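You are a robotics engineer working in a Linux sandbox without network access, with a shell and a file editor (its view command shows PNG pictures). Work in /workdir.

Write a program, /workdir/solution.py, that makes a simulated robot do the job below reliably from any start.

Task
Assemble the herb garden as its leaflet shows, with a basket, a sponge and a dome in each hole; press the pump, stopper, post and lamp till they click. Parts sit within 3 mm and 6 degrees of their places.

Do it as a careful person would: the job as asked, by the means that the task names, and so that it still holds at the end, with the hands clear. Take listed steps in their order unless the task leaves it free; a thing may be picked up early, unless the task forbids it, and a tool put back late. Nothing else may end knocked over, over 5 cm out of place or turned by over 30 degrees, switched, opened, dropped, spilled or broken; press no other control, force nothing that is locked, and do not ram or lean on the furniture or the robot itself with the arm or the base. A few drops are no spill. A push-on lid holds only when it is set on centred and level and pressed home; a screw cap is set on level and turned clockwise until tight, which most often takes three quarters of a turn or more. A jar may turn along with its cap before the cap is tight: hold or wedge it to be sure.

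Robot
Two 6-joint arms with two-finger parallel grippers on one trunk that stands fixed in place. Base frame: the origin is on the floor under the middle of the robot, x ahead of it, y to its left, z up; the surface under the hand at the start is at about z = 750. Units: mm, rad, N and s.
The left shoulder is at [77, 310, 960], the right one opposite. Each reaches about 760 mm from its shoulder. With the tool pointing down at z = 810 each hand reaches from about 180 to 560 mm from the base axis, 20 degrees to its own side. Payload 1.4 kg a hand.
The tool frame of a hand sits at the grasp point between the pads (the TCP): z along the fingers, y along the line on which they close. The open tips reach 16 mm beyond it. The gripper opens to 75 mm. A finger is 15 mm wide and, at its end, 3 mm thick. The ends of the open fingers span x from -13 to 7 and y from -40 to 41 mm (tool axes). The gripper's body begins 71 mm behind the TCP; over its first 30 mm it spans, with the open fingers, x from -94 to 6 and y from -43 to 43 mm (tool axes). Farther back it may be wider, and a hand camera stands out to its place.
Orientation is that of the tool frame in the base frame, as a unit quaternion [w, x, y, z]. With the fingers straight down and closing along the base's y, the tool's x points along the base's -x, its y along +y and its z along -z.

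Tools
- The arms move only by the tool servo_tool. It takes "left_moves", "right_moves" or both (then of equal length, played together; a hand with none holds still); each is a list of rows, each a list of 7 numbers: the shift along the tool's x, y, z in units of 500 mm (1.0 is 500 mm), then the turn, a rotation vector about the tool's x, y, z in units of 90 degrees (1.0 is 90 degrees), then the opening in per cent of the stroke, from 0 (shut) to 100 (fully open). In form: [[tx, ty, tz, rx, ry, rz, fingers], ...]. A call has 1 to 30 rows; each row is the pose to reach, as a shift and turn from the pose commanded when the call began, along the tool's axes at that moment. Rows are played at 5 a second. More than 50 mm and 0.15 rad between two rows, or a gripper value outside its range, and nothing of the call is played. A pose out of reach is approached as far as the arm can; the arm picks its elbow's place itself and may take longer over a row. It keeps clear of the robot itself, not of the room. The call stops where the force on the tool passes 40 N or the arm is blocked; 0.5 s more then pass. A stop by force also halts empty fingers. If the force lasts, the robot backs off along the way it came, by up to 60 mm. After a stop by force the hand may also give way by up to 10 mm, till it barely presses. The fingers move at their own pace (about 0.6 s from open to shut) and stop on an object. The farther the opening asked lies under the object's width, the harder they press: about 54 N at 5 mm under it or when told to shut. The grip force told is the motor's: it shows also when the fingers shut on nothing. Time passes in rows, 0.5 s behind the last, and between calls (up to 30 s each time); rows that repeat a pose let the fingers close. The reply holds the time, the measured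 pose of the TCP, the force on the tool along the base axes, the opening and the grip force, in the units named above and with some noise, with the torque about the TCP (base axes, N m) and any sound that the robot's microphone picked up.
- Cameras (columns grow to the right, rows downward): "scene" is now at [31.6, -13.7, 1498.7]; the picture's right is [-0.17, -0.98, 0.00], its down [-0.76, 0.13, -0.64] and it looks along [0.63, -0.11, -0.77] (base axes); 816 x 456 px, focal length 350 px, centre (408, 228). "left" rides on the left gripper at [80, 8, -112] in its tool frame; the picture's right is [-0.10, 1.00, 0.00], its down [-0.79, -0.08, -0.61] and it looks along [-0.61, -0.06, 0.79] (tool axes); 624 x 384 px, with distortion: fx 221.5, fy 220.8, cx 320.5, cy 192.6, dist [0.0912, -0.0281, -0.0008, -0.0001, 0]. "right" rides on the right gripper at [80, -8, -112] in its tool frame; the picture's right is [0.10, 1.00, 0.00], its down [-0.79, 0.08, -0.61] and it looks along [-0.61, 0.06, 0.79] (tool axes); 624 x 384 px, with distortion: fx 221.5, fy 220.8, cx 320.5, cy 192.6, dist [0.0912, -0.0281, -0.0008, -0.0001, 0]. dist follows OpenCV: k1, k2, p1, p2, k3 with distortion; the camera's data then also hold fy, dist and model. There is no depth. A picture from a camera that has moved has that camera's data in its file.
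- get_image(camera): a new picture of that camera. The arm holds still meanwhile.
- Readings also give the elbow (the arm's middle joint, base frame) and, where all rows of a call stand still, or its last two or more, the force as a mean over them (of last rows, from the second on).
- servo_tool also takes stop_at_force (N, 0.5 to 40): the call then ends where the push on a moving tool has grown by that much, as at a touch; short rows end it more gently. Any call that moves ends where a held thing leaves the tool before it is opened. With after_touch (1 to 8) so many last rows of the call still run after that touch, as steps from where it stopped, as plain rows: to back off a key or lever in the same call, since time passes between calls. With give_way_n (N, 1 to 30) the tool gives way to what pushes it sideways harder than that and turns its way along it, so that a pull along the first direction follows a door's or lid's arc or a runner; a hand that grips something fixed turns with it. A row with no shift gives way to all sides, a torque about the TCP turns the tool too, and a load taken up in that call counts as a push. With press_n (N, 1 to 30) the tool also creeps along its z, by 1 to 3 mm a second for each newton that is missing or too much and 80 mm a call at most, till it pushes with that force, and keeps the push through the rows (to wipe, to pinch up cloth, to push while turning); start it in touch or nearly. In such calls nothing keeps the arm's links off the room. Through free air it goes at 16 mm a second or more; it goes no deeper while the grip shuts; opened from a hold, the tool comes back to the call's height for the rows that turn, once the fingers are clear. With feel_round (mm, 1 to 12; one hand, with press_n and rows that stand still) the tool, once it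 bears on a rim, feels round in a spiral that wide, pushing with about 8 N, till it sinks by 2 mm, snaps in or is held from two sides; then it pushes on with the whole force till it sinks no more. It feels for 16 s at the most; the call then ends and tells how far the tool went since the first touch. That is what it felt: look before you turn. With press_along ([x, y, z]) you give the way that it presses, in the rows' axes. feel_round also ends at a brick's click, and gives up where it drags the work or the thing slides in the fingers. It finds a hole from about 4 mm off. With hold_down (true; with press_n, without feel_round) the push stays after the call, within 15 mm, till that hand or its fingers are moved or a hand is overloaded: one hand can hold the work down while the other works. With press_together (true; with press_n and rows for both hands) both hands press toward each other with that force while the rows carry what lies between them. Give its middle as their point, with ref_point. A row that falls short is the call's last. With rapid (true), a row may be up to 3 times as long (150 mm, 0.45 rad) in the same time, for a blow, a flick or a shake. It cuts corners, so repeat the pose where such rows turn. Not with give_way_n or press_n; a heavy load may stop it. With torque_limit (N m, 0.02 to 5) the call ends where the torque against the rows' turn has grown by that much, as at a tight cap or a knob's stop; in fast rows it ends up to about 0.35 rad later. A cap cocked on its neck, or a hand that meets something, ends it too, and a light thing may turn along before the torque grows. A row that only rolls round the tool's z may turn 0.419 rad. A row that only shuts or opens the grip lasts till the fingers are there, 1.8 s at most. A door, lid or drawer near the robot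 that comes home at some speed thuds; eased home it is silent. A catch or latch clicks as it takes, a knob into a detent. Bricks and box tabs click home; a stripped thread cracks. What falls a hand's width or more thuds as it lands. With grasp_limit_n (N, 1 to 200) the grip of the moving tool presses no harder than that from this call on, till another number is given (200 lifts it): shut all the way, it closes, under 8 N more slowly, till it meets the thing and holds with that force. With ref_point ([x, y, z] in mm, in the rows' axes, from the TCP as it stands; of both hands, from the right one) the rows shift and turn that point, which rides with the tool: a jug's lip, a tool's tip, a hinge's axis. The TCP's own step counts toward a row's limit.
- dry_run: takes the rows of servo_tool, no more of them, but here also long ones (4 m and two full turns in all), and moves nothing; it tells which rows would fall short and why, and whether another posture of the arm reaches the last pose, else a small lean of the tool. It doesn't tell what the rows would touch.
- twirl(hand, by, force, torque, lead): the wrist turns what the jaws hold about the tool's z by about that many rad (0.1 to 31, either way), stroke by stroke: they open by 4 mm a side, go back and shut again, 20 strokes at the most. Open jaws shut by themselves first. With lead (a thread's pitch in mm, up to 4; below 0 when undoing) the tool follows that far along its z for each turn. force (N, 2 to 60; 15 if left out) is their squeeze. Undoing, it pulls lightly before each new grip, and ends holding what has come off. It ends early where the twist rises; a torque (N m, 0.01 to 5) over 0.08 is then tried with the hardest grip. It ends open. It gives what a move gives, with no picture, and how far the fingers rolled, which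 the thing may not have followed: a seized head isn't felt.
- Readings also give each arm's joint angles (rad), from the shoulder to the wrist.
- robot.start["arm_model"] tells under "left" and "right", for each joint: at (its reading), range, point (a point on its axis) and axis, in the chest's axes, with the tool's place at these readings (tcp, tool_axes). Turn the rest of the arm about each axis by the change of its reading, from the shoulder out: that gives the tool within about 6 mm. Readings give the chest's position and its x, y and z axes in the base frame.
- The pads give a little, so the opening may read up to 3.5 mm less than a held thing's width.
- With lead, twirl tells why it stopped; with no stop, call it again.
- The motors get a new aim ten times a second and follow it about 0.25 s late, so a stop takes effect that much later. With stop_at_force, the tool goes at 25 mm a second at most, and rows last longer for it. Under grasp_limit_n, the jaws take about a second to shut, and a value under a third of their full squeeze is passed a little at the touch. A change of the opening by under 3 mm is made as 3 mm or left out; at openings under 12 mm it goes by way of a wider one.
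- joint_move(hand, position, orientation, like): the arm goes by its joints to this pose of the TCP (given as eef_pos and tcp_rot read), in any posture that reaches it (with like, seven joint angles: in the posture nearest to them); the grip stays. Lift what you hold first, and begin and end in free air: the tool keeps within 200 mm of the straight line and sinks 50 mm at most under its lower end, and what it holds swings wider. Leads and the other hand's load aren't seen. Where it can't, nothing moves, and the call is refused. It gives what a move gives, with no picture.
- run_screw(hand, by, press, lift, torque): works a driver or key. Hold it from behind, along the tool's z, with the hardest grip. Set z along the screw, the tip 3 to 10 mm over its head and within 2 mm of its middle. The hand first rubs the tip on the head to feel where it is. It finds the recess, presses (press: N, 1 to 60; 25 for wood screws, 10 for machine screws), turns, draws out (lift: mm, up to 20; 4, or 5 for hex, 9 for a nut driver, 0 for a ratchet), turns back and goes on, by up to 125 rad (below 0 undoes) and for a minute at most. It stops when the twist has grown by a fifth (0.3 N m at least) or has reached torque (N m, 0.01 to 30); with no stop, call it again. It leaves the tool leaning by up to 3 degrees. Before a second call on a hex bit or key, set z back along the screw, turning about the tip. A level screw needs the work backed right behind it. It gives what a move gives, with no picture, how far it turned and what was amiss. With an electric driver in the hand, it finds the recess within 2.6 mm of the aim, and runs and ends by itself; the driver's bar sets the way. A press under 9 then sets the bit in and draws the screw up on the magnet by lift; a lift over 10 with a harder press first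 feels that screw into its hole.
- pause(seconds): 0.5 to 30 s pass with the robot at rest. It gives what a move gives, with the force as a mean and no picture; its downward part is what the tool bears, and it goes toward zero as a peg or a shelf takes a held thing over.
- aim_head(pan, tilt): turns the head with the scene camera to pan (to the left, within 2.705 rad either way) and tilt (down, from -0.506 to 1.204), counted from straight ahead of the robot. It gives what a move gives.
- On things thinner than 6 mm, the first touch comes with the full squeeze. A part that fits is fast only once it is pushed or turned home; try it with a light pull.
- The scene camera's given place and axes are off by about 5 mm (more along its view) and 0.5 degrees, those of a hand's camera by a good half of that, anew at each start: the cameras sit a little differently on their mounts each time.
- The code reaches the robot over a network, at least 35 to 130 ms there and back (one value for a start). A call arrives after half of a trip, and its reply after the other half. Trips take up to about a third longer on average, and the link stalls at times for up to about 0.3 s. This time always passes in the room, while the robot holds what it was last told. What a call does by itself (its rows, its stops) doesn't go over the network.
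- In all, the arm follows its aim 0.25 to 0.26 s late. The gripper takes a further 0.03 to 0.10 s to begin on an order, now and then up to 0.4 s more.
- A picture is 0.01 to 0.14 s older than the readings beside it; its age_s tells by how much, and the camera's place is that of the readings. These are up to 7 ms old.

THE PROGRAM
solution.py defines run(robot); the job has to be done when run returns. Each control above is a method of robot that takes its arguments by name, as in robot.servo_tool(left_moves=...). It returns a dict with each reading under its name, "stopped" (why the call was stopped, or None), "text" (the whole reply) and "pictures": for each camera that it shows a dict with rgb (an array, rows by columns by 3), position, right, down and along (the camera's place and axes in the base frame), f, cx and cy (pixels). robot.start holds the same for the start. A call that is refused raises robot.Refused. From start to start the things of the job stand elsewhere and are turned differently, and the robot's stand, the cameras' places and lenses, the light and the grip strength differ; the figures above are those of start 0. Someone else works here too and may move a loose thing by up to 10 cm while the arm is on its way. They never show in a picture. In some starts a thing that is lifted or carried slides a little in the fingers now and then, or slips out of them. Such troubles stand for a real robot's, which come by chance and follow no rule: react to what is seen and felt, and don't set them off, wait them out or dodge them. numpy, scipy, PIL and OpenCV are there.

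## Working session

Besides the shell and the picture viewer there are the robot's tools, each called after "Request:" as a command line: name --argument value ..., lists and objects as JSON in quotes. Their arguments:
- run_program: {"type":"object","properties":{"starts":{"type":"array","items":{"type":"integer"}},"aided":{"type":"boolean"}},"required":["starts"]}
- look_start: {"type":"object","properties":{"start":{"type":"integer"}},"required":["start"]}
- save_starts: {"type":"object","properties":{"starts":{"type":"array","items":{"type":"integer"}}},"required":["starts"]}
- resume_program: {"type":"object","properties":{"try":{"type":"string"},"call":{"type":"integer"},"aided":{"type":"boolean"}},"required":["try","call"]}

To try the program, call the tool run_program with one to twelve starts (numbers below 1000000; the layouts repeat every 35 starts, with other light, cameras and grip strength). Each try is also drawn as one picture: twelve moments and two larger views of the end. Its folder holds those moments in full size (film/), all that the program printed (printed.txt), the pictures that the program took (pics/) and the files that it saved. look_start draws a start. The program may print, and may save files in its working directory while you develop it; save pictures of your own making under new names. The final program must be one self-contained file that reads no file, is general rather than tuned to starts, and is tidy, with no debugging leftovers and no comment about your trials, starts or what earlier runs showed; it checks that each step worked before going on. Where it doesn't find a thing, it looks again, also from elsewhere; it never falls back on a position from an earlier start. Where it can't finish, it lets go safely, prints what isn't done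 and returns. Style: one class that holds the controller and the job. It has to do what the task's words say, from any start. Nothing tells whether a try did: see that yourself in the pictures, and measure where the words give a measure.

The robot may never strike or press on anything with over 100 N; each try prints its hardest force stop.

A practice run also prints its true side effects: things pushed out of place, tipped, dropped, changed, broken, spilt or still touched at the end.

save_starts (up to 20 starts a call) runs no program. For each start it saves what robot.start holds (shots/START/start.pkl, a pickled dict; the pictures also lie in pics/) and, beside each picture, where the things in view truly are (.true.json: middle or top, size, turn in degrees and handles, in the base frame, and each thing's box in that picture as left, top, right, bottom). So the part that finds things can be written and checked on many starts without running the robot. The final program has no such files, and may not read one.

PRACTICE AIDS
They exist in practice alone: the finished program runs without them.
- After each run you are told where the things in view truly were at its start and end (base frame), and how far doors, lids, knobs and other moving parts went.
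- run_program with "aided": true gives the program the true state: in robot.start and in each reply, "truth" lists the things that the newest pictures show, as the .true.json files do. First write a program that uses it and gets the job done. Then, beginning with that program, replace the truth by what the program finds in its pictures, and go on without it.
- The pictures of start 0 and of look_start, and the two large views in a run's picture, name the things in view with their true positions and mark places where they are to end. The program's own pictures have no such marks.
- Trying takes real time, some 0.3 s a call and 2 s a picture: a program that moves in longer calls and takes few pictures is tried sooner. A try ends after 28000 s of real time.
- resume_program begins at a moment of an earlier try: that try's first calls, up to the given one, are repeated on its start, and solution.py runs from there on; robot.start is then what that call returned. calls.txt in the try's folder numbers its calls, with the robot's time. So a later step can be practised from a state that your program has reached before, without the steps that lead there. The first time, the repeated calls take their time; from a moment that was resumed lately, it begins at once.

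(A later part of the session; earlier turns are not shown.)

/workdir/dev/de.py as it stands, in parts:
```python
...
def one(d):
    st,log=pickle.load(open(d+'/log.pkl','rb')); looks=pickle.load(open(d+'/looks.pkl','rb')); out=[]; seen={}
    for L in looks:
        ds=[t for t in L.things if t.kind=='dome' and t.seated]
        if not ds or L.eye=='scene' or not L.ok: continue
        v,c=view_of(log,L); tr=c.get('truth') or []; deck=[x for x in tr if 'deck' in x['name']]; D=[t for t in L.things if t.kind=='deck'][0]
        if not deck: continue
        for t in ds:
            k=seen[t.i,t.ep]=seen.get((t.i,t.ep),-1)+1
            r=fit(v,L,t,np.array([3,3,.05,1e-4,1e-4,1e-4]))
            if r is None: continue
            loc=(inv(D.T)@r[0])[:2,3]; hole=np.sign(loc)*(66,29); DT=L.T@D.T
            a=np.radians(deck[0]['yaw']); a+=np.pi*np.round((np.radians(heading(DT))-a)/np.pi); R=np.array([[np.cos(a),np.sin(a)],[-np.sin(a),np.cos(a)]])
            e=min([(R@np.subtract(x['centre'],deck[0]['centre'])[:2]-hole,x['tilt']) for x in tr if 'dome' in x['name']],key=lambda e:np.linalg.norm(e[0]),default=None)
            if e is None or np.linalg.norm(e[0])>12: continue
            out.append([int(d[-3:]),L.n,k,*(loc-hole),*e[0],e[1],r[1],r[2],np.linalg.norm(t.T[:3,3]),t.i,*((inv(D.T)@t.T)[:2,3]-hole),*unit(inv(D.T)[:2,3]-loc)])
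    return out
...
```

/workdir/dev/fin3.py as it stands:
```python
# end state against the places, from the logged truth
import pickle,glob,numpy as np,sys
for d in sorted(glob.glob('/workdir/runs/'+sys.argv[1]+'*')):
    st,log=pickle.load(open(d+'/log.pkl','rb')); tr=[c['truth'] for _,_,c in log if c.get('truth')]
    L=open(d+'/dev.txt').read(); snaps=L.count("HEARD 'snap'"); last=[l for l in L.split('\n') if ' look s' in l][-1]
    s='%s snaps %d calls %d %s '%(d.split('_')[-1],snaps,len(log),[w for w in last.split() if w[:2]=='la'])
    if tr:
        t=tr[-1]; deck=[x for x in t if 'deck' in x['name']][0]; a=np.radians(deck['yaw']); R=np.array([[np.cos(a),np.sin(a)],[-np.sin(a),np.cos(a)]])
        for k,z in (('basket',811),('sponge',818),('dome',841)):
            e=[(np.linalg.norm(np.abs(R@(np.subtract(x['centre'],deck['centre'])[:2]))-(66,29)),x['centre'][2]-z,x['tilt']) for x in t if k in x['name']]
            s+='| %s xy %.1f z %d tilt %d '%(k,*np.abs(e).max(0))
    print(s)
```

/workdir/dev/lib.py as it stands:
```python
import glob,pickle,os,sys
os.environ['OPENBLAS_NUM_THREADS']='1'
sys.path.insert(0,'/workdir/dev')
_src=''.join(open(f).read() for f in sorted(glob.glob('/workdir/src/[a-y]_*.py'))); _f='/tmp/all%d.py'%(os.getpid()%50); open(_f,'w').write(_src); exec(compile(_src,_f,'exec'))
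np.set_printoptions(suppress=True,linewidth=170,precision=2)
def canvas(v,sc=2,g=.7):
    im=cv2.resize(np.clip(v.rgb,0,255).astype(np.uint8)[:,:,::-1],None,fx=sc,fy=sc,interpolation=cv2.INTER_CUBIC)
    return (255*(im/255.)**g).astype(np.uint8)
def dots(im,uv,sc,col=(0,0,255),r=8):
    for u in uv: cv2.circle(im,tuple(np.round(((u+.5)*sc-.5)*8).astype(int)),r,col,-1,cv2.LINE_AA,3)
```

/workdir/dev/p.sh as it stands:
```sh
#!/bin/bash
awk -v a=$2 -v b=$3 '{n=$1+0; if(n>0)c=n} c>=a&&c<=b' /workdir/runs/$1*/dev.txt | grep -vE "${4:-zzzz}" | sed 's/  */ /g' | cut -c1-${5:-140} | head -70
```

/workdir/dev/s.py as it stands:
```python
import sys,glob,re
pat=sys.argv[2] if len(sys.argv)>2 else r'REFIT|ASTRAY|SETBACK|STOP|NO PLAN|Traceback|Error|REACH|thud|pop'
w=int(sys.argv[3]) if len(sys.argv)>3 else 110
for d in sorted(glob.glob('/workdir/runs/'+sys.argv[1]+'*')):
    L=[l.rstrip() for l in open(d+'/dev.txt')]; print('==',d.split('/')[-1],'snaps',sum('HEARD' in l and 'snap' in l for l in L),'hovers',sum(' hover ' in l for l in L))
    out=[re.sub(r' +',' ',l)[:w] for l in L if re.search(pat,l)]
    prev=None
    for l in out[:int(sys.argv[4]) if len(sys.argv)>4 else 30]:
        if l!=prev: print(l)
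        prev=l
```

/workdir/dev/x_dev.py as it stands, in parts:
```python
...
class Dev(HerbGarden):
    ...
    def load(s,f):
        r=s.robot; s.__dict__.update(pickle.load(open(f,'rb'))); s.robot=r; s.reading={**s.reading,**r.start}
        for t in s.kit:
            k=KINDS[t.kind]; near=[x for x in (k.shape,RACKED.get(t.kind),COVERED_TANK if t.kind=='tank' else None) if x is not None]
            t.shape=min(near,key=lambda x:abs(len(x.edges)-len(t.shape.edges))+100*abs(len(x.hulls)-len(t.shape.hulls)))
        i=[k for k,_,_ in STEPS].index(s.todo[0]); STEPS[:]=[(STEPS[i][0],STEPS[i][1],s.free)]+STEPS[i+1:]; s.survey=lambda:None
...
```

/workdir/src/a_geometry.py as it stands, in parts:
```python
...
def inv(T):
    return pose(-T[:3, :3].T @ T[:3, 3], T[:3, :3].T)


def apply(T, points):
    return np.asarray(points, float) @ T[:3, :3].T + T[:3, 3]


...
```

Request:
run_program --starts '[129,132,133,136,139,141,142,143,144,145,146,147]' --aided true

```text
start 129: the program ran to its end; ended at 891 s after 424 calls; force stops 0; side effects: none; picture: runs/022_start129/film.png
truly, at the start (base frame, mm): garden tank middle [423.0, -153.0, 798.0], turned -91.0 degrees; planting deck middle [298.0, -445.0, 787.0], turned -90.0 degrees; net basket middle [500.0, 271.0, 798.0], turned -90.0 degrees; seed sponge middle [428.0, 271.0, 802.0], turned -90.0 degrees; sprouting dome middle [352.0, 273.0, 792.0], turned -90.0 degrees; net basket middle [500.0, 200.0, 798.0], turned -90.0 degrees; seed sponge middle [428.0, 200.0, 802.0], turned -90.0 degrees; sprouting dome middle [352.0, 201.0, 792.0], turned -90.0 degrees; net basket middle [500.0, 129.0, 798.0], turned -90.0 degrees; seed sponge middle [428.0, 129.0, 802.0], turned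 -90.0 degrees; sprouting dome middle [352.0, 129.0, 792.0], turned -90.0 degrees; net basket middle [500.0, 58.0, 798.0], turned -90.0 degrees; seed sponge middle [428.0, 58.0, 802.0], turned -90.0 degrees; sprouting dome middle [352.0, 56.0, 792.0], turned -90.0 degrees; water pump middle [270.0, 95.0, 795.0], turned -90.0 degrees; filler stopper middle [270.0, 205.0, 784.0], turned -90.0 degrees
truly, at the end (base frame, mm): garden tank middle [302.0, -121.0, 798.0], turned -91.0 degrees; planting deck middle [288.0, -121.0, 831.0], turned -91.0 degrees; net basket middle [317.0, -55.0, 811.0], turned -151.0 degrees; seed sponge middle [316.0, -55.0, 818.0], turned -151.0 degrees; sprouting dome middle [317.0, -55.0, 841.0], turned 1.0 degrees; net basket middle [260.0, -55.0, 811.0], turned -135.0 degrees; seed sponge middle [260.0, -55.0, 818.0], turned -136.0 degrees; sprouting dome middle [262.0, -54.0, 841.0], turned -89.0 degrees; net basket middle [257.0, -187.0, 811.0], turned -136.0 degrees; seed sponge middle [317.0, -187.0, 818.0], turned -128.0 degrees; sprouting dome middle [315.0, -187.0, 841.0], turned -124.0 degrees; net basket middle [316.0, -187.0, 811.0], turned -108.0 degrees; seed sponge middle [256.0, -186.0, 818.0], turned -127.0 degrees; sprouting dome middle [259.0, -186.0, 841.0], turned -125.0 degrees; filler stopper middle [246.0, -120.0, 825.0], turned -30.0 degrees; lamp post middle [369.0, -123.0, 916.0], turned -91.0 degrees

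start 132: the program ran to its end; ended at 1177 s after 580 calls; force stops 0; side effects: none; picture: runs/022_start132/film.png
truly, at the start (base frame, mm): garden tank middle [370.0, -188.0, 798.0], turned 32.0 degrees; planting deck middle [248.0, -495.0, 787.0], turned -90.0 degrees; net basket middle [450.0, 221.0, 798.0], turned -90.0 degrees; seed sponge middle [378.0, 221.0, 802.0], turned -90.0 degrees; sprouting dome middle [302.0, 224.0, 792.0], turned -90.0 degrees; net basket middle [450.0, 150.0, 798.0], turned -90.0 degrees; seed sponge middle [378.0, 150.0, 802.0], turned -90.0 degrees; sprouting dome middle [302.0, 151.0, 792.0], turned -90.0 degrees; net basket middle [450.0, 79.0, 798.0], turned -90.0 degrees; seed sponge middle [378.0, 79.0, 802.0], turned -90.0 degrees; sprouting dome middle [302.0, 79.0, 792.0], turned -90.0 degrees; net basket middle [450.0, 8.0, 798.0], turned -90.0 degrees; seed sponge middle [378.0, 8.0, 802.0], turned -90.0 degrees; sprouting dome middle [302.0, 6.0, 792.0], turned -90.0 degrees; water pump middle [220.0, 45.0, 795.0], turned -90.0 degrees; filler stopper middle [220.0, 155.0, 784.0], turned -90.0 degrees
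truly, at the end (base frame, mm): garden tank middle [289.0, -164.0, 798.0], turned -90.0 degrees; planting deck middle [273.0, -164.0, 831.0], turned -89.0 degrees; net basket middle [303.0, -98.0, 811.0], turned -149.0 degrees; seed sponge middle [303.0, -97.0, 817.0], turned -133.0 degrees; sprouting dome middle [303.0, -97.0, 841.0], turned -92.0 degrees; net basket middle [244.0, -97.0, 811.0], turned -137.0 degrees; seed sponge middle [244.0, -98.0, 818.0], turned -134.0 degrees; sprouting dome middle [244.0, -97.0, 841.0], turned -92.0 degrees; net basket middle [244.0, -230.0, 811.0], turned -151.0 degrees; seed sponge middle [303.0, -230.0, 818.0], turned -121.0 degrees; sprouting dome middle [303.0, -229.0, 841.0], turned -136.0 degrees; net basket middle [302.0, -230.0, 811.0], turned -107.0 degrees; seed sponge middle [244.0, -229.0, 818.0], turned -48.0 degrees; sprouting dome middle [245.0, -230.0, 841.0], turned -139.0 degrees; filler stopper middle [231.0, -164.0, 825.0], turned -42.0 degrees; lamp post middle [356.0, -163.0, 916.0], turned -90.0 degrees

start 133: the program ran to its end; ended at 574 s after 285 calls; force stops 1, the hardest at 50 N; side effects: none; picture: runs/022_start133/film.png
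truly, at the start (base frame, mm): garden tank middle [411.0, -238.0, 798.0], turned 48.0 degrees; planting deck middle [298.0, -545.0, 787.0], turned -90.0 degrees; net basket middle [500.0, 171.0, 798.0], turned -90.0 degrees; seed sponge middle [428.0, 171.0, 802.0], turned -90.0 degrees; sprouting dome middle [352.0, 174.0, 792.0], turned -90.0 degrees; net basket middle [500.0, 100.0, 798.0], turned -90.0 degrees; seed sponge middle [428.0, 100.0, 802.0], turned -90.0 degrees; sprouting dome middle [352.0, 101.0, 792.0], turned -90.0 degrees; net basket middle [500.0, 29.0, 798.0], turned -90.0 degrees; seed sponge middle [428.0, 29.0, 802.0], turned -90.0 degrees; sprouting dome middle [352.0, 29.0, 792.0], turned -90.0 degrees; net basket middle [500.0, -42.0, 798.0], turned -90.0 degrees; seed sponge middle [428.0, -42.0, 802.0], turned -90.0 degrees; sprouting dome middle [352.0, -44.0, 792.0], turned -90.0 degrees; water pump middle [270.0, -5.0, 795.0], turned -90.0 degrees; filler stopper middle [270.0, 105.0, 784.0], turned -90.0 degrees
truly, at the end (base frame, mm): garden tank middle [304.0, -219.0, 798.0], turned -91.0 degrees; planting deck middle [289.0, -220.0, 831.0], turned -91.0 degrees; net basket middle [261.0, -153.0, 811.0], turned -138.0 degrees; seed sponge middle [319.0, -154.0, 818.0], turned -141.0 degrees; sprouting dome middle [352.0, 174.0, 792.0], turned -90.0 degrees; net basket middle [319.0, -154.0, 811.0], turned -120.0 degrees; seed sponge middle [261.0, -152.0, 818.0], turned -120.0 degrees; sprouting dome middle [352.0, 101.0, 792.0], turned -90.0 degrees; net basket middle [259.0, -286.0, 811.0], turned 165.0 degrees; seed sponge middle [317.0, -286.0, 818.0], turned -127.0 degrees; sprouting dome middle [352.0, 29.0, 792.0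], turned -90.0 degrees; net basket middle [317.0, -286.0, 811.0], turned -109.0 degrees; seed sponge middle [428.0, -41.0, 802.0], turned -90.0 degrees; sprouting dome middle [352.0, -44.0, 792.0], turned -90.0 degrees; filler stopper middle [247.0, -219.0, 825.0], turned -46.0 degrees; lamp post middle [498.0, -465.0, 865.0], turned -90.0 degrees
Not done: 2 x sponge, 4 x dome, 1 x post, 1 x lamp (the fingers missed the sponge).

start 136: the program ran to its end; ended at 930 s after 440 calls; force stops 0; side effects: none; picture: runs/022_start136/film.png
truly, at the start (base frame, mm): garden tank middle [479.0, -80.0, 798.0], turned 90.0 degrees; planting deck middle [348.0, -395.0, 787.0], turned -90.0 degrees; net basket middle [550.0, 321.0, 798.0], turned -90.0 degrees; seed sponge middle [478.0, 321.0, 802.0], turned -90.0 degrees; sprouting dome middle [402.0, 323.0, 792.0], turned -90.0 degrees; net basket middle [550.0, 250.0, 798.0], turned -90.0 degrees; seed sponge middle [478.0, 250.0, 802.0], turned -90.0 degrees; sprouting dome middle [402.0, 251.0, 792.0], turned -90.0 degrees; net basket middle [550.0, 179.0, 798.0], turned -90.0 degrees; seed sponge middle [478.0, 179.0, 802.0], turned -90.0 degrees; sprouting dome middle [402.0, 179.0, 792.0], turned -90.0 degrees; net basket middle [550.0, 108.0, 798.0], turned -90.0 degrees; seed sponge middle [478.0, 108.0, 802.0], turned -90.0 degrees; sprouting dome middle [402.0, 106.0, 792.0], turned -90.0 degrees; water pump middle [320.0, 145.0, 795.0], turned -90.0 degrees; filler stopper middle [320.0, 255.0, 784.0], turned -90.0 degrees
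truly, at the end (base frame, mm): garden tank middle [346.0, -73.0, 798.0], turned -89.0 degrees; planting deck middle [331.0, -73.0, 831.0], turned -89.0 degrees; net basket middle [358.0, -5.0, 811.0], turned -134.0 degrees; seed sponge middle [359.0, -6.0, 818.0], turned -133.0 degrees; sprouting dome middle [359.0, -6.0, 841.0], turned 164.0 degrees; net basket middle [300.0, -7.0, 811.0], turned -144.0 degrees; seed sponge middle [301.0, -7.0, 818.0], turned -149.0 degrees; sprouting dome middle [300.0, -6.0, 841.0], turned -75.0 degrees; net basket middle [361.0, -137.0, 811.0], turned -132.0 degrees; seed sponge middle [360.0, -137.0, 818.0], turned -133.0 degrees; sprouting dome middle [360.0, -136.0, 841.0], turned -134.0 degrees; net basket middle [303.0, -139.0, 811.0], turned -134.0 degrees; seed sponge middle [302.0, -138.0, 818.0], turned -120.0 degrees; sprouting dome middle [302.0, -137.0, 841.0], turned -57.0 degrees; filler stopper middle [289.0, -74.0, 825.0], turned -59.0 degrees; lamp post middle [414.0, -72.0, 916.0], turned -89.0 degrees

start 139: the program ran to its end; ended at 798 s after 401 calls; force stops 0; side effects: none; picture: runs/022_start139/film.png
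truly, at the start (base frame, mm): garden tank middle [424.0, -90.0, 798.0], turned -91.0 degrees; planting deck middle [298.0, -395.0, 787.0], turned -90.0 degrees; net basket middle [500.0, 321.0, 798.0], turned -90.0 degrees; seed sponge middle [428.0, 321.0, 802.0], turned -90.0 degrees; sprouting dome middle [352.0, 323.0, 792.0], turned -90.0 degrees; net basket middle [500.0, 250.0, 798.0], turned -90.0 degrees; seed sponge middle [428.0, 250.0, 802.0], turned -90.0 degrees; sprouting dome middle [352.0, 251.0, 792.0], turned -90.0 degrees; net basket middle [500.0, 179.0, 798.0], turned -90.0 degrees; seed sponge middle [428.0, 179.0, 802.0], turned -90.0 degrees; sprouting dome middle [352.0, 179.0, 792.0], turned -90.0 degrees; net basket middle [500.0, 108.0, 798.0], turned -90.0 degrees; seed sponge middle [428.0, 108.0, 802.0], turned -90.0 degrees; sprouting dome middle [352.0, 106.0, 792.0], turned -90.0 degrees; water pump middle [270.0, 145.0, 795.0], turned -90.0 degrees; filler stopper middle [270.0, 255.0, 784.0], turned -90.0 degrees
truly, at the end (base frame, mm): garden tank middle [296.0, -67.0, 798.0], turned -91.0 degrees; planting deck middle [282.0, -67.0, 831.0], turned -91.0 degrees; net basket middle [312.0, -1.0, 811.0], turned -135.0 degrees; seed sponge middle [312.0, -1.0, 818.0], turned -136.0 degrees; sprouting dome middle [313.0, -1.0, 841.0], turned 166.0 degrees; net basket middle [253.0, -1.0, 811.0], turned -59.0 degrees; seed sponge middle [253.0, 0.0, 818.0], turned -76.0 degrees; sprouting dome middle [254.0, 0.0, 841.0], turned -78.0 degrees; net basket middle [310.0, -133.0, 811.0], turned -135.0 degrees; seed sponge middle [310.0, -133.0, 818.0], turned -137.0 degrees; sprouting dome middle [309.0, -133.0, 841.0], turned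 -136.0 degrees; net basket middle [252.0, -132.0, 811.0], turned -133.0 degrees; seed sponge middle [251.0, -132.0, 818.0], turned -121.0 degrees; sprouting dome middle [252.0, -133.0, 841.0], turned -57.0 degrees; filler stopper middle [240.0, -67.0, 825.0], turned -91.0 degrees; lamp post middle [364.0, -68.0, 916.0], turned -90.0 degrees

start 141: the program ran to its end; ended at 881 s after 430 calls; force stops 0; side effects: none; picture: runs/022_start141/film.png
truly, at the start (base frame, mm): garden tank middle [527.0, -197.0, 798.0], turned -79.0 degrees; planting deck middle [398.0, -495.0, 787.0], turned -90.0 degrees; net basket middle [574.0, 217.0, 798.0], turned -87.0 degrees; seed sponge middle [502.0, 213.0, 802.0], turned -87.0 degrees; sprouting dome middle [426.0, 212.0, 792.0], turned -87.0 degrees; net basket middle [577.0, 146.0, 798.0], turned -87.0 degrees; seed sponge middle [505.0, 143.0, 802.0], turned -87.0 degrees; sprouting dome middle [429.0, 139.0, 792.0], turned -87.0 degrees; net basket middle [581.0, 75.0, 798.0], turned -87.0 degrees; seed sponge middle [509.0, 72.0, 802.0], turned -87.0 degrees; sprouting dome middle [433.0, 67.0, 792.0], turned -87.0 degrees; net basket middle [585.0, 4.0, 798.0], turned -87.0 degrees; seed sponge middle [513.0, 1.0, 802.0], turned -87.0 degrees; sprouting dome middle [437.0, -5.0, 792.0], turned -87.0 degrees; water pump middle [353.0, 29.0, 795.0], turned -87.0 degrees; filler stopper middle [347.0, 139.0, 784.0], turned -87.0 degrees
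truly, at the end (base frame, mm): garden tank middle [369.0, -169.0, 798.0], turned -90.0 degrees; planting deck middle [353.0, -169.0, 831.0], turned -90.0 degrees; net basket middle [383.0, -104.0, 811.0], turned -95.0 degrees; seed sponge middle [382.0, -103.0, 818.0], turned -135.0 degrees; sprouting dome middle [326.0, -103.0, 841.0], turned -55.0 degrees; net basket middle [325.0, -103.0, 811.0], turned -133.0 degrees; seed sponge middle [324.0, -103.0, 818.0], turned -128.0 degrees; sprouting dome middle [381.0, -103.0, 841.0], turned -99.0 degrees; net basket middle [323.0, -235.0, 811.0], turned -129.0 degrees; seed sponge middle [380.0, -236.0, 818.0], turned -120.0 degrees; sprouting dome middle [325.0, -235.0, 841.0], turned -118.0 degrees; net basket middle [381.0, -236.0, 811.0], turned -107.0 degrees; seed sponge middle [324.0, -235.0, 818.0], turned -100.0 degrees; sprouting dome middle [380.0, -235.0, 841.0], turned -145.0 degrees; filler stopper middle [311.0, -168.0, 825.0], turned -117.0 degrees; lamp post middle [436.0, -169.0, 916.0], turned -90.0 degrees

start 142: the program ran to its end; ended at 792 s after 394 calls; force stops 0; side effects: none; picture: runs/022_start142/film.png
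truly, at the start (base frame, mm): garden tank middle [497.0, -263.0, 798.0], turned -95.0 degrees; planting deck middle [348.0, -545.0, 787.0], turned -90.0 degrees; net basket middle [534.0, 170.0, 798.0], turned -89.0 degrees; seed sponge middle [462.0, 168.0, 802.0], turned -89.0 degrees; sprouting dome middle [386.0, 169.0, 792.0], turned -89.0 degrees; net basket middle [536.0, 99.0, 798.0], turned -89.0 degrees; seed sponge middle [464.0, 97.0, 802.0], turned -89.0 degrees; sprouting dome middle [388.0, 96.0, 792.0], turned -89.0 degrees; net basket middle [538.0, 28.0, 798.0], turned -89.0 degrees; seed sponge middle [466.0, 26.0, 802.0], turned -89.0 degrees; sprouting dome middle [390.0, 24.0, 792.0], turned -89.0 degrees; net basket middle [540.0, -43.0, 798.0], turned -89.0 degrees; seed sponge middle [468.0, -45.0, 802.0], turned -89.0 degrees; sprouting dome middle [392.0, -49.0, 792.0], turned -89.0 degrees; water pump middle [309.0, -12.0, 795.0], turned -89.0 degrees; filler stopper middle [306.0, 98.0, 784.0], turned -89.0 degrees
truly, at the end (base frame, mm): garden tank middle [328.0, -222.0, 798.0], turned -91.0 degrees; planting deck middle [313.0, -221.0, 831.0], turned -91.0 degrees; net basket middle [286.0, -154.0, 811.0], turned -135.0 degrees; seed sponge middle [343.0, -157.0, 818.0], turned -132.0 degrees; sprouting dome middle [343.0, -155.0, 841.0], turned -119.0 degrees; net basket middle [343.0, -156.0, 811.0], turned -136.0 degrees; seed sponge middle [285.0, -154.0, 818.0], turned -115.0 degrees; sprouting dome middle [287.0, -155.0, 841.0], turned -87.0 degrees; net basket middle [282.0, -287.0, 811.0], turned 167.0 degrees; seed sponge middle [340.0, -289.0, 818.0], turned -118.0 degrees; sprouting dome middle [283.0, -287.0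, 841.0], turned -44.0 degrees; net basket middle [341.0, -288.0, 811.0], turned -90.0 degrees; seed sponge middle [281.0, -287.0, 818.0], turned -119.0 degrees; sprouting dome middle [342.0, -288.0, 841.0], turned -163.0 degrees; filler stopper middle [271.0, -220.0, 825.0], turned 135.0 degrees; lamp post middle [395.0, -223.0, 916.0], turned -91.0 degrees

start 143: the program ran to its end; ended at 909 s after 439 calls; force stops 0; side effects: none; picture: runs/022_start143/film.png
truly, at the start (base frame, mm): garden tank middle [509.0, -51.0, 798.0], turned -90.0 degrees; planting deck middle [398.0, -345.0, 787.0], turned -90.0 degrees; net basket middle [600.0, 371.0, 798.0], turned -90.0 degrees; seed sponge middle [528.0, 371.0, 802.0], turned -90.0 degrees; sprouting dome middle [452.0, 373.0, 792.0], turned -90.0 degrees; net basket middle [600.0, 300.0, 798.0], turned -90.0 degrees; seed sponge middle [528.0, 300.0, 802.0], turned -90.0 degrees; sprouting dome middle [452.0, 301.0, 792.0], turned -90.0 degrees; net basket middle [600.0, 229.0, 798.0], turned -90.0 degrees; seed sponge middle [528.0, 229.0, 802.0], turned -90.0 degrees; sprouting dome middle [452.0, 229.0, 792.0], turned -90.0 degrees; net basket middle [600.0, 158.0, 798.0], turned -90.0 degrees; seed sponge middle [528.0, 158.0, 802.0], turned -90.0 degrees; sprouting dome middle [452.0, 156.0, 792.0], turned -90.0 degrees; water pump middle [370.0, 195.0, 795.0], turned -90.0 degrees; filler stopper middle [370.0, 305.0, 784.0], turned -90.0 degrees
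truly, at the end (base frame, mm): garden tank middle [393.0, -23.0, 798.0], turned -92.0 degrees; planting deck middle [379.0, -22.0, 831.0], turned -92.0 degrees; net basket middle [410.0, 43.0, 811.0], turned -136.0 degrees; seed sponge middle [411.0, 43.0, 818.0], turned -138.0 degrees; sprouting dome middle [411.0, 41.0, 841.0], turned 77.0 degrees; net basket middle [352.0, 45.0, 811.0], turned -139.0 degrees; seed sponge middle [352.0, 44.0, 818.0], turned -137.0 degrees; sprouting dome middle [354.0, 46.0, 841.0], turned -92.0 degrees; net basket middle [405.0, -90.0, 811.0], turned -125.0 degrees; seed sponge middle [348.0, -86.0, 818.0], turned -33.0 degrees; sprouting dome middle [406.0, -90.0, 841.0], turned -121.0 degrees; net basket middle [347.0, -87.0, 811.0], turned -136.0 degrees; seed sponge middle [405.0, -89.0, 818.0], turned -122.0 degrees; sprouting dome middle [349.0, -87.0, 841.0], turned -60.0 degrees; filler stopper middle [337.0, -21.0, 825.0], turned -122.0 degrees; lamp post middle [461.0, -25.0, 916.0], turned -92.0 degrees

start 144: the program ran to its end; ended at 952 s after 461 calls; force stops 0; side effects: none; picture: runs/022_start144/film.png
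truly, at the start (base frame, mm): garden tank middle [468.0, -254.0, 798.0], turned -90.0 degrees; planting deck middle [348.0, -545.0, 787.0], turned -90.0 degrees; net basket middle [550.0, 171.0, 798.0], turned -90.0 degrees; seed sponge middle [478.0, 171.0, 802.0], turned -90.0 degrees; sprouting dome middle [402.0, 173.0, 792.0], turned -90.0 degrees; net basket middle [550.0, 100.0, 798.0], turned -90.0 degrees; seed sponge middle [478.0, 100.0, 802.0], turned -90.0 degrees; sprouting dome middle [402.0, 101.0, 792.0], turned -90.0 degrees; net basket middle [550.0, 29.0, 798.0], turned -90.0 degrees; seed sponge middle [478.0, 29.0, 802.0], turned -90.0 degrees; sprouting dome middle [402.0, 29.0, 792.0], turned -90.0 degrees; net basket middle [550.0, -42.0, 798.0], turned -90.0 degrees; seed sponge middle [478.0, -42.0, 802.0], turned -90.0 degrees; sprouting dome middle [402.0, -44.0, 792.0], turned -90.0 degrees; water pump middle [320.0, -5.0, 795.0], turned -90.0 degrees; filler stopper middle [320.0, 105.0, 784.0], turned -90.0 degrees
truly, at the end (base frame, mm): garden tank middle [348.0, -220.0, 798.0], turned -91.0 degrees; planting deck middle [333.0, -220.0, 831.0], turned -91.0 degrees; net basket middle [305.0, -153.0, 811.0], turned -142.0 degrees; seed sponge middle [362.0, -154.0, 817.0], turned -136.0 degrees; sprouting dome middle [307.0, -153.0, 843.0], turned -106.0 degrees; net basket middle [363.0, -153.0, 811.0], turned -123.0 degrees; seed sponge middle [304.0, -154.0, 817.0], turned -116.0 degrees; sprouting dome middle [363.0, -153.0, 841.0], turned -105.0 degrees; net basket middle [302.0, -285.0, 811.0], turned 176.0 degrees; seed sponge middle [360.0, -286.0, 818.0], turned -125.0 degrees; sprouting dome middle [304.0, -285.0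, 841.0], turned -135.0 degrees; net basket middle [361.0, -286.0, 811.0], turned -125.0 degrees; seed sponge middle [302.0, -285.0, 818.0], turned -125.0 degrees; sprouting dome middle [361.0, -286.0, 841.0], turned -100.0 degrees; filler stopper middle [291.0, -219.0, 825.0], turned -31.0 degrees; lamp post middle [415.0, -220.0, 916.0], turned -91.0 degrees

start 145: the program ran to its end; ended at 906 s after 432 calls; force stops 0; side effects: none; picture: runs/022_start145/film.png
truly, at the start (base frame, mm): garden tank middle [479.0, -86.0, 798.0], turned -112.0 degrees; planting deck middle [348.0, -395.0, 787.0], turned -90.0 degrees; net basket middle [550.0, 321.0, 798.0], turned -90.0 degrees; seed sponge middle [478.0, 321.0, 802.0], turned -90.0 degrees; sprouting dome middle [402.0, 323.0, 792.0], turned -90.0 degrees; net basket middle [550.0, 250.0, 798.0], turned -90.0 degrees; seed sponge middle [478.0, 250.0, 802.0], turned -90.0 degrees; sprouting dome middle [402.0, 251.0, 792.0], turned -90.0 degrees; net basket middle [550.0, 179.0, 798.0], turned -90.0 degrees; seed sponge middle [478.0, 179.0, 802.0], turned -90.0 degrees; sprouting dome middle [402.0, 179.0, 792.0], turned -90.0 degrees; net basket middle [550.0, 108.0, 798.0], turned -90.0 degrees; seed sponge middle [478.0, 108.0, 802.0], turned -90.0 degrees; sprouting dome middle [402.0, 106.0, 792.0], turned -90.0 degrees; water pump middle [320.0, 145.0, 795.0], turned -90.0 degrees; filler stopper middle [320.0, 255.0, 784.0], turned -90.0 degrees
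truly, at the end (base frame, mm): garden tank middle [357.0, -71.0, 798.0], turned -90.0 degrees; planting deck middle [342.0, -72.0, 831.0], turned -90.0 degrees; net basket middle [371.0, -5.0, 811.0], turned -135.0 degrees; seed sponge middle [371.0, -5.0, 818.0], turned -136.0 degrees; sprouting dome middle [371.0, -5.0, 841.0], turned 163.0 degrees; net basket middle [314.0, -5.0, 811.0], turned -134.0 degrees; seed sponge middle [313.0, -5.0, 818.0], turned -121.0 degrees; sprouting dome middle [315.0, -5.0, 841.0], turned 133.0 degrees; net basket middle [313.0, -138.0, 811.0], turned -135.0 degrees; seed sponge middle [313.0, -138.0, 818.0], turned -138.0 degrees; sprouting dome middle [370.0, -136.0, 841.0], turned -137.0 degrees; net basket middle [371.0, -137.0, 811.0], turned -136.0 degrees; seed sponge middle [371.0, -138.0, 818.0], turned -122.0 degrees; sprouting dome middle [315.0, -137.0, 841.0], turned -56.0 degrees; filler stopper middle [300.0, -72.0, 825.0], turned -105.0 degrees; lamp post middle [424.0, -71.0, 916.0], turned -90.0 degrees

start 146: the program ran to its end; ended at 948 s after 463 calls; force stops 0; side effects: none; picture: runs/022_start146/film.png
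truly, at the start (base frame, mm): garden tank middle [519.0, -204.0, 798.0], turned -79.0 degrees; planting deck middle [398.0, -495.0, 787.0], turned -90.0 degrees; net basket middle [600.0, 221.0, 798.0], turned -90.0 degrees; seed sponge middle [528.0, 221.0, 802.0], turned -90.0 degrees; sprouting dome middle [452.0, 223.0, 792.0], turned -90.0 degrees; net basket middle [600.0, 150.0, 798.0], turned -90.0 degrees; seed sponge middle [528.0, 150.0, 802.0], turned -90.0 degrees; sprouting dome middle [452.0, 151.0, 792.0], turned -90.0 degrees; net basket middle [600.0, 79.0, 798.0], turned -90.0 degrees; seed sponge middle [528.0, 79.0, 802.0], turned -90.0 degrees; sprouting dome middle [452.0, 79.0, 792.0], turned -90.0 degrees; net basket middle [600.0, 8.0, 798.0], turned -90.0 degrees; seed sponge middle [528.0, 8.0, 802.0], turned -90.0 degrees; sprouting dome middle [452.0, 6.0, 792.0], turned -90.0 degrees; water pump middle [370.0, 45.0, 795.0], turned -90.0 degrees; filler stopper middle [370.0, 155.0, 784.0], turned -90.0 degrees
truly, at the end (base frame, mm): garden tank middle [397.0, -171.0, 798.0], turned -90.0 degrees; planting deck middle [383.0, -171.0, 831.0], turned -90.0 degrees; net basket middle [412.0, -104.0, 811.0], turned -125.0 degrees; seed sponge middle [411.0, -105.0, 818.0], turned -114.0 degrees; sprouting dome middle [354.0, -106.0, 841.0], turned -62.0 degrees; net basket middle [354.0, -105.0, 811.0], turned -124.0 degrees; seed sponge middle [354.0, -105.0, 818.0], turned -110.0 degrees; sprouting dome middle [411.0, -103.0, 841.0], turned -119.0 degrees; net basket middle [355.0, -236.0, 811.0], turned -127.0 degrees; seed sponge middle [412.0, -236.0, 818.0], turned -122.0 degrees; sprouting dome middle [355.0, -236.0,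 841.0], turned -120.0 degrees; net basket middle [412.0, -236.0, 811.0], turned -115.0 degrees; seed sponge middle [354.0, -236.0, 817.0], turned -109.0 degrees; sprouting dome middle [413.0, -236.0, 841.0], turned -138.0 degrees; filler stopper middle [341.0, -171.0, 825.0], turned -120.0 degrees; lamp post middle [465.0, -171.0, 916.0], turned -90.0 degrees

start 147: the program ran to its end; ended at 844 s after 414 calls; force stops 0; side effects: none; picture: runs/022_start147/film.png
truly, at the start (base frame, mm): garden tank middle [467.0, -43.0, 798.0], turned -56.0 degrees; planting deck middle [348.0, -345.0, 787.0], turned -90.0 degrees; net basket middle [550.0, 371.0, 798.0], turned -90.0 degrees; seed sponge middle [478.0, 371.0, 802.0], turned -90.0 degrees; sprouting dome middle [402.0, 373.0, 792.0], turned -90.0 degrees; net basket middle [550.0, 300.0, 798.0], turned -90.0 degrees; seed sponge middle [478.0, 300.0, 802.0], turned -90.0 degrees; sprouting dome middle [402.0, 301.0, 792.0], turned -90.0 degrees; net basket middle [550.0, 229.0, 798.0], turned -90.0 degrees; seed sponge middle [478.0, 229.0, 802.0], turned -90.0 degrees; sprouting dome middle [402.0, 229.0, 792.0], turned -90.0 degrees; net basket middle [550.0, 158.0, 798.0], turned -90.0 degrees; seed sponge middle [478.0, 158.0, 802.0], turned -90.0 degrees; sprouting dome middle [402.0, 156.0, 792.0], turned -90.0 degrees; water pump middle [320.0, 195.0, 795.0], turned -90.0 degrees; filler stopper middle [320.0, 305.0, 784.0], turned -90.0 degrees
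truly, at the end (base frame, mm): garden tank middle [344.0, -26.0, 798.0], turned -90.0 degrees; planting deck middle [329.0, -25.0, 831.0], turned -90.0 degrees; net basket middle [357.0, 41.0, 811.0], turned -136.0 degrees; seed sponge middle [357.0, 41.0, 818.0], turned -151.0 degrees; sprouting dome middle [357.0, 41.0, 841.0], turned 167.0 degrees; net basket middle [300.0, 41.0, 811.0], turned -136.0 degrees; seed sponge middle [299.0, 41.0, 818.0], turned -134.0 degrees; sprouting dome middle [300.0, 42.0, 841.0], turned -102.0 degrees; net basket middle [358.0, -91.0, 811.0], turned -136.0 degrees; seed sponge middle [358.0, -92.0, 818.0], turned -136.0 degrees; sprouting dome middle [300.0, -90.0, 841.0], turned 121.0 degrees; net basket middle [299.0, -91.0, 811.0], turned -136.0 degrees; seed sponge middle [298.0, -91.0, 818.0], turned -137.0 degrees; sprouting dome middle [358.0, -91.0, 841.0], turned -90.0 degrees; filler stopper middle [287.0, -25.0, 825.0], turned -104.0 degrees; lamp post middle [412.0, -26.0, 916.0], turned -90.0 degrees
```

```bash
cd /workdir/dev; python3 fin3.py 022; python3 s.py 022 'SETBACK|ASTRAY|STOP|REACH|thud|pop|NO PLAN' 100 8
```

```text
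start129 snaps 4 calls 424 ['la94'] | basket xy 1.3 z 0 tilt 0 | sponge xy 2.2 z 0 tilt 0 | dome xy 1.9 z 0 tilt 0 
start132 snaps 4 calls 580 ['la98'] | basket xy 2.2 z 0 tilt 0 | sponge xy 2.2 z 1 tilt 0 | dome xy 2.2 z 0 tilt 0 
start133 snaps 2 calls 285 [] | basket xy 0.5 z 0 tilt 0 | sponge xy 157.3 z 16 tilt 0 | dome xy 330.2 z 49 tilt 0 
start136 snaps 4 calls 440 ['la98'] | basket xy 1.7 z 0 tilt 0 | sponge xy 1.9 z 0 tilt 0 | dome xy 2.8 z 0 tilt 0 
start139 snaps 4 calls 401 ['la98'] | basket xy 1.3 z 0 tilt 0 | sponge xy 1.3 z 0 tilt 0 | dome xy 1.0 z 0 tilt 0 
start141 snaps 4 calls 430 ['la97'] | basket xy 1.4 z 0 tilt 0 | sponge xy 2.2 z 0 tilt 0 | dome xy 2.0 z 0 tilt 0 
start142 snaps 4 calls 394 ['la98'] | basket xy 1.0 z 0 tilt 0 | sponge xy 1.9 z 0 tilt 0 | dome xy 1.9 z 0 tilt 0 
start143 snaps 4 calls 439 ['la98'] | basket xy 1.2 z 0 tilt 0 | sponge xy 1.0 z 0 tilt 0 | dome xy 2.1 z 0 tilt 0 
start144 snaps 4 calls 461 ['la73'] | basket xy 1.5 z 0 tilt 0 | sponge xy 1.3 z 1 tilt 0 | dome xy 1.9 z 2 tilt 1 
start145 snaps 4 calls 432 ['la98'] | basket xy 1.4 z 0 tilt 0 | sponge xy 1.0 z 0 tilt 0 | dome xy 2.2 z 0 tilt 0 
start146 snaps 4 calls 463 ['la97'] | basket xy 1.4 z 0 tilt 0 | sponge xy 1.0 z 1 tilt 0 | dome xy 2.2 z 0 tilt 0 
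start147 snaps 4 calls 414 ['la98'] | basket xy 1.0 z 0 tilt 0 | sponge xy 2.0 z 0 tilt 0 | dome xy 1.0 z 0 tilt 0 
== 022_start129 snaps 4 hovers 22
== 022_start132 snaps 4 hovers 43
 99 SETBACK the pump does not go into its seat
153 SETBACK the pump does not go into its seat
== 022_start133 snaps 2 hovers 12
249 STOP stopped in row 1 (right hand): the force on the tool passed its limit at 50 N (the readings
249 SETBACK stopped in row 1 (right hand): the force on the tool passed its limit at 50 N (the readi
257 SETBACK the fingers missed the sponge
262 SETBACK the sponge is not where it was
271 SETBACK the fingers missed the sponge
280 SETBACK the fingers missed the sponge
== 022_start136 snaps 4 hovers 19
298 SETBACK the dome is not where it was
== 022_start139 snaps 4 hovers 19
281 SETBACK the dome is not where it was
== 022_start141 snaps 4 hovers 24
== 022_start142 snaps 4 hovers 17
 14 SETBACK the tank is not where it was
101 SETBACK the basket is not where it was
== 022_start143 snaps 4 hovers 22
 61 SETBACK the deck is not where it was
== 022_start144 snaps 4 hovers 23
230 STOP stopped in row 6 (right hand): the held thing left the tool; the commanded pose is now the 
230 SETBACK the sponge slipped out of the fingers
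272 SETBACK the dome is not where it was
== 022_start145 snaps 4 hovers 22
 26 SETBACK the pump is not where it was
== 022_start146 snaps 4 hovers 28
== 022_start147 snaps 4 hovers 20
```

```bash
cd /workdir/dev; ./p.sh 022_start133 238 285 'discover' 170; python3 - <<'EOF'
import pickle,numpy as np
np.set_printoptions(suppress=True,precision=2,linewidth=200)
st,log=pickle.load(open('/workdir/runs/022_start133/log.pkl','rb'))
for i in range(244,251):
    n,k,c=log[i]
    if n=='servo_tool': print(i+1,len(k.get('right_moves',[])),len(k.get('left_moves',[])),c['right_eef_pos'],c['right_force'],c['right_opening'],c['right_joint angles'],c['right_elbow'],(c['stopped'] or '')[:300])
EOF
```

```text
238 down r [ 0.1 1.0 -2.3 | 0.2 0.0 -0.1] F [-1.9 -1.2 0.8] op 46.8 
241 look r [ -0.2 -0.4 -0.6 | -0.1 0.0 0.0] held [ -0.6 0.1 -0.6 | -0.1 0.1 0.0] 0.69 w[-0.2 -0.2 0. ] sp68
243 look r [ -0.3 0.9 -0.2 | 0.4 -0.2 0.0] held [ -0.0 0.0 -0.2 | 0.0 0.1 0.0] 0.78 w[0.2 2. 0.6] ta82 de38 st91 ba90 ba87 ba84 ba86 sp80 sp66 sp77
245 look r [ 0.0 0.1 -0.0 | -0.0 -0.0 0.0] held [ 0.0 0.0 0.1 | -0.0 0.0 0.0] 0.74 w[ 0. 0.1 -0.1] ta81 de62 st92 ba86 ba86 ba88 ba87 sp81 sp67 sp74
245 hover r [ -0.0 0.8 -0.4 | 0.3 -0.1 0.2] F [-1.2 0.2 -1.1] op 23.0 ERR [-0.5 -0.3 1.2]
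246 in 36 r [ 0.9 0.2 35.3 | -0.2 -0.1 0.1] F [ 0.7 -0.4 3.7] op 23.0 ERR [-0.5 0.2 -0.1]
247 in 10 r [ -0.2 -0.7 8.3 | 0.2 0.5 -0.1] F [-1.3 1.2 1.3] op 23.0 ERR [-0.3 0.2 -0.1]
249 STOP stopped in row 1 (right hand): the force on the tool passed its limit at 50 N (the readings are from after the stop); the commanded pose is now the measured one
249 SETBACK stopped in row 1 (right hand): the force on the tool passed its limit at 50 N (the readings are from after the stop); the commanded pose is now the measured o
252 PLAN sponge right at [ 320.1 -287.9 797.8] to [ 320.3 -287. 789.6] yaw -16 -> 14 tilt 1 0 0.1s
254 look r [ 2.1 0.7 1.7 | 0.1 -0.1 -0.1] ta84 de92 st79 ba66 ba91 ba86 ba50 sp50 sp68
254 confirm sponge 0.63
256 down r [ -2.0 -0.0 -2.6 | -0.2 0.5 -0.0] F [-0.1 -1.1 1.5] op 47.0 
257 SETBACK the fingers missed the sponge
260 PLAN sponge right at [ 315.9 -284.9 797.8] to [ 320.2 -287.2 789.6] yaw 44 -> 44 tilt 1 0 0.1s
262 look r [ 1.3 -0.8 1.0 | -0.1 -0.1 -0.2] ta86 de64 po36 st94 ba54 ba87 ba88 ba72 sp91 sp13
262 confirm sponge 0.22
262 find sponge 0.48 [ 308.9 -298.8 824. ] -0/0
262 SETBACK the sponge is not where it was
265 PLAN sponge right at [ 308.9 -298.8 824. ] to [ 320. -287.1 789.6] yaw -0 -> -46 tilt 0 0 0.0s
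267 look r [ 0.2 1.3 -0.2 | 0.3 -0.3 0.0] ta92 de62 st87 ba72 ba89 ba88 ba57 sp69 sp77 sp25
267 confirm sponge 0.22
267 find sponge 0.53 [ 302.9 -290.4 824. ] 0/0
269 look r [ 0.0 -0.9 0.1 | -0.0 -0.0 -0.1] ta94 de54 st92 ba78 ba90 ba86 ba65 sp72 sp79
269 confirm sponge 0.53
270 down r [ 0.3 1.1 -0.8 | -0.0 0.1 -0.1] F [-0.4 -1. 1. ] op 47.0 
271 SETBACK the fingers missed the sponge
274 PLAN sponge right at [ 301.7 -289.4 824. ] to [ 320.4 -287. 789.6] yaw 30 -> 74 tilt 0 0 0.0s
276 look r [ 0.4 -0.4 0.1 | -0.0 -0.0 0.0] ta87 de56 st95 ba78 ba85 ba89 ba75 sp82 sp89 sp09
276 confirm sponge 0.15
276 find sponge 0.55 [ 304.8 -295.7 824. ] 0/0
278 look r [ 0.1 0.3 0.2 | 0.0 0.0 0.0] ta87 de58 st95 ba80 ba85 ba91 ba72 sp88 sp89
278 confirm sponge 0.54
279 down r [ 0.6 -0.8 -0.9 | 0.1 0.0 0.1] F [0.9 0.9 1.9] op 47.0 
280 SETBACK the fingers missed the sponge
285 look s [ 0.2 -0.8 -0.1 | 0.1 0.0 -0.0] ta85 de94 st98 ba66 ba62 ba74 ba70 sp89 sp76 sp06
246 3 0 [317.5, -287.4, 878.0] [0.7, -0.4, 3.7] 23.0 [0.077, -0.106, 0.0, 2.337, 0.585, 1.627, 0.04] [52.0, -301.1, 1223.1] 
247 4 0 [316.6, -288.6, 851.3] [-1.3, 1.2, 1.3] 23.0 [0.068, -0.047, 0.0, 2.403, 0.468, 1.618, 0.037] [68.1, -298.8, 1224.1] 
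248 3 0 [316.6, -288.8, 851.2] [-3.1, 1.3, -0.5] 23.0 [0.068, -0.047, 0.0, 2.403, 0.468, 1.618, 0.037] [68.1, -298.8, 1224.1] 
249 2 0 [321.3, -285.6, 854.4] [-1.5, 1.1, 0.3] 26.0 [0.07, -0.052, 0.0, 2.395, 0.464, 1.602, 0.042] [66.0, -300.1, 1224.0] stopped in row 1 (right hand): the force on the tool passed its limit at 50 N (the readings are from after the stop); the commanded pose is now the measured one
250 3 0 [321.3, -285.7, 854.4] [0.5, 0.9, 0.3] 38.0 [0.068, -0.052, 0.0, 2.395, 0.464, 1.602, 0.04] [66.0, -300.1, 1224.0] 
251 2 0 [321.2, -285.6, 854.3] [0.7, 0.0, 1.4] 53.0 [0.07, -0.052, 0.0, 2.395, 0.464, 1.604, 0.04] [66.0, -300.1, 1224.0] 
```

```bash
cd /workdir/dev; cat > sp.py <<'EOF'
from lib import *
import __main__,sys
__main__.Record=Record
out=[]
for p in sys.argv[1:]:
  for d in sorted(glob.glob('/workdir/runs/'+p+'*')):
    st,log=pickle.load(open(d+'/log.pkl','rb')); looks=pickle.load(open(d+'/looks.pkl','rb')); kind=None; last=None
    for l in open(d+'/dev.txt'):
        w=l.split()
        if ' PLAN ' in l: kind=w[2]; tilt=w[-2]
        if kind=='sponge' and w[1:3]==['in','10']:
            n=int(w[0]); L=[x for x in looks if x.n<n][-1]; t=[t for t in L.things if t.held]
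            if not t: continue
            z=float(l.split('[')[1].split('|')[0].split()[2]); H=L.mount@t[0].T
            tips=apply(inv(H),[(x,0,16) for x in (-5,6)])[:,2].min()
            F=max(np.linalg.norm(log[i][2].get(L.eye+'_force',[0])) for i in (n,n+1)); mv=np.linalg.norm(np.subtract(log[n+1][2].get(L.eye+'_eef_pos',0),log[n][2].get(L.eye+'_eef_pos',0)))
            out.append((round(tips+z-45.5,1),round(tips,1),z,d[-3:],n,tilt,round(F,1),round(mv,1)))
out.sort(); print(len(out)); [print(*o) for o in out[:12]]; print(np.percentile([o[0] for o in out],[10,50,90]))
EOF
python3 sp.py 019 021 022; ./p.sh 022_start132 28 99 'look|discover' 150 | head -32
```

```text
131
1.1 38.3 8.3 128 261 30 3.5 6.1
1.3 38.2 8.6 135 248 36 1.5 0.4
1.5 36.5 10.5 130 234 24 1.4 0.6
1.5 38.7 8.3 121 221 24 0.8 5.2
1.5 38.7 8.3 133 247 18 3.4 6.5
1.7 37.4 9.8 143 215 18 2.3 0.1
1.8 38.3 9.0 120 227 24 1.6 0.2
1.8 38.5 8.8 126 246 24 1.8 0.2
1.8 39.5 7.8 146 244 36 1.2 0.7
1.9 38.1 9.3 118 253 24 1.5 0.1
1.9 38.8 8.6 124 231 24 1.3 0.1
1.9 39.0 8.4 138 230 30 1.2 0.3
[2.3 6.8 9.4]
 29 confirm pump 0.64
 31 down r [ -0.9 -0.2 -0.3 | -0.0 0.2 -0.0] F [ 0.5 -0.2 2. ] op 64.8 
 38 hover r [ -1.4 0.6 1.0 | 0.0 0.1 0.1] F [-0.2 0.3 0.7] op 41.3 ERR [-0.4 -0.4 0.5]
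 40 hover r [ 0.8 -0.2 -0.7 | -0.1 -0.0 0.1] F [-0.6 -0.7 -1.1] op 41.3 ERR [-0.3 -0.2 0.8]
 41 in -2 r [ 1.7 0.9 13.1 | 0.1 -0.1 -0.1] F [-2.1 -0.3 14.1] op 41.3 ERR [ 0.7 -0.1 -1.4]
 45 hover r [ 0.5 0.6 0.5 | -0.0 0.1 -0.1] F [ 0.7 0.3 -1.2] op 41.3 ERR [-0.4 -0.4 1. ]
 46 in -2 r [ 2.3 1.3 13.1 | 0.2 -0.3 -0.1] F [-0.9 0.3 15.1] op 41.3 ERR [ 0.2 0.2 -1.4]
 50 hover r [ -0.9 0.7 0.2 | 0.0 0.1 0.1] F [ 1. 1.3 -1.4] op 41.3 ERR [-1. -0.3 1.7]
 52 hover r [ -0.1 -1.1 0.7 | 0.0 0.1 0.0] F [ 0.6 0.3 -0.3] op 41.3 ERR [-1.3 -1.1 2.2]
 58 hover r [ 0.3 0.5 0.9 | -0.1 0.0 0.1] F [1.4 0.4 0.6] op 41.3 ERR [-0.9 -0.4 2.4]
 59 in -2 r [ 1.5 0.5 14.3 | -0.0 -0.3 -0.0] F [-0.4 0. 16.8] op 41.3 ERR [ 0.2 -0.4 0.8]
 63 hover r [ -0.5 0.1 0.4 | 0.2 0.1 -0.1] F [ 0.3 0.4 -0.4] op 41.3 ERR [-1.4 -0.2 1.9]
 64 in -2 r [ 1.0 1.3 13.1 | 0.1 -0.6 0.0] F [-2.9 -1.4 15.6] op 41.3 ERR [-0.2 1.1 -0.4]
 68 hover r [ -0.4 -0.3 -0.5 | 0.1 -0.6 -0.2] F [ 1.6 -0.1 -0.9] op 41.3 ERR [-1.4 -0.3 3. ]
 69 in -2 r [ 3.7 0.6 12.3 | 0.1 -0.7 -0.3] F [-5.6 -0.9 12. ] op 41.0 ERR [0.6 0.6 2.8]
 76 hover r [ -1.5 0.8 1.7 | 0.1 -0.1 -0.0] F [-0.6 0.8 1.6] op 41.3 ERR [-1.6 -1. 3.2]
 82 hover r [ -1.4 -0.0 2.1 | -0.2 0.1 0.0] F [-2.4 0.7 5. ] op 41.3 ERR [-1.3 -0.7 3.6]
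 88 hover r [ -1.2 0.4 2.3 | -0.0 0.2 -0.0] F [-1.6 2.3 10. ] op 41.3 ERR [-2.1 -0.3 3.8]
 89 in -2 r [ 3.5 -0.1 14.5 | -0.2 -0.8 0.1] F [-6.7 -0.3 25.9] op 41.3 ERR [ 0.2 -0.8 4. ]
 99 SETBACK the pump does not go into its seat
```

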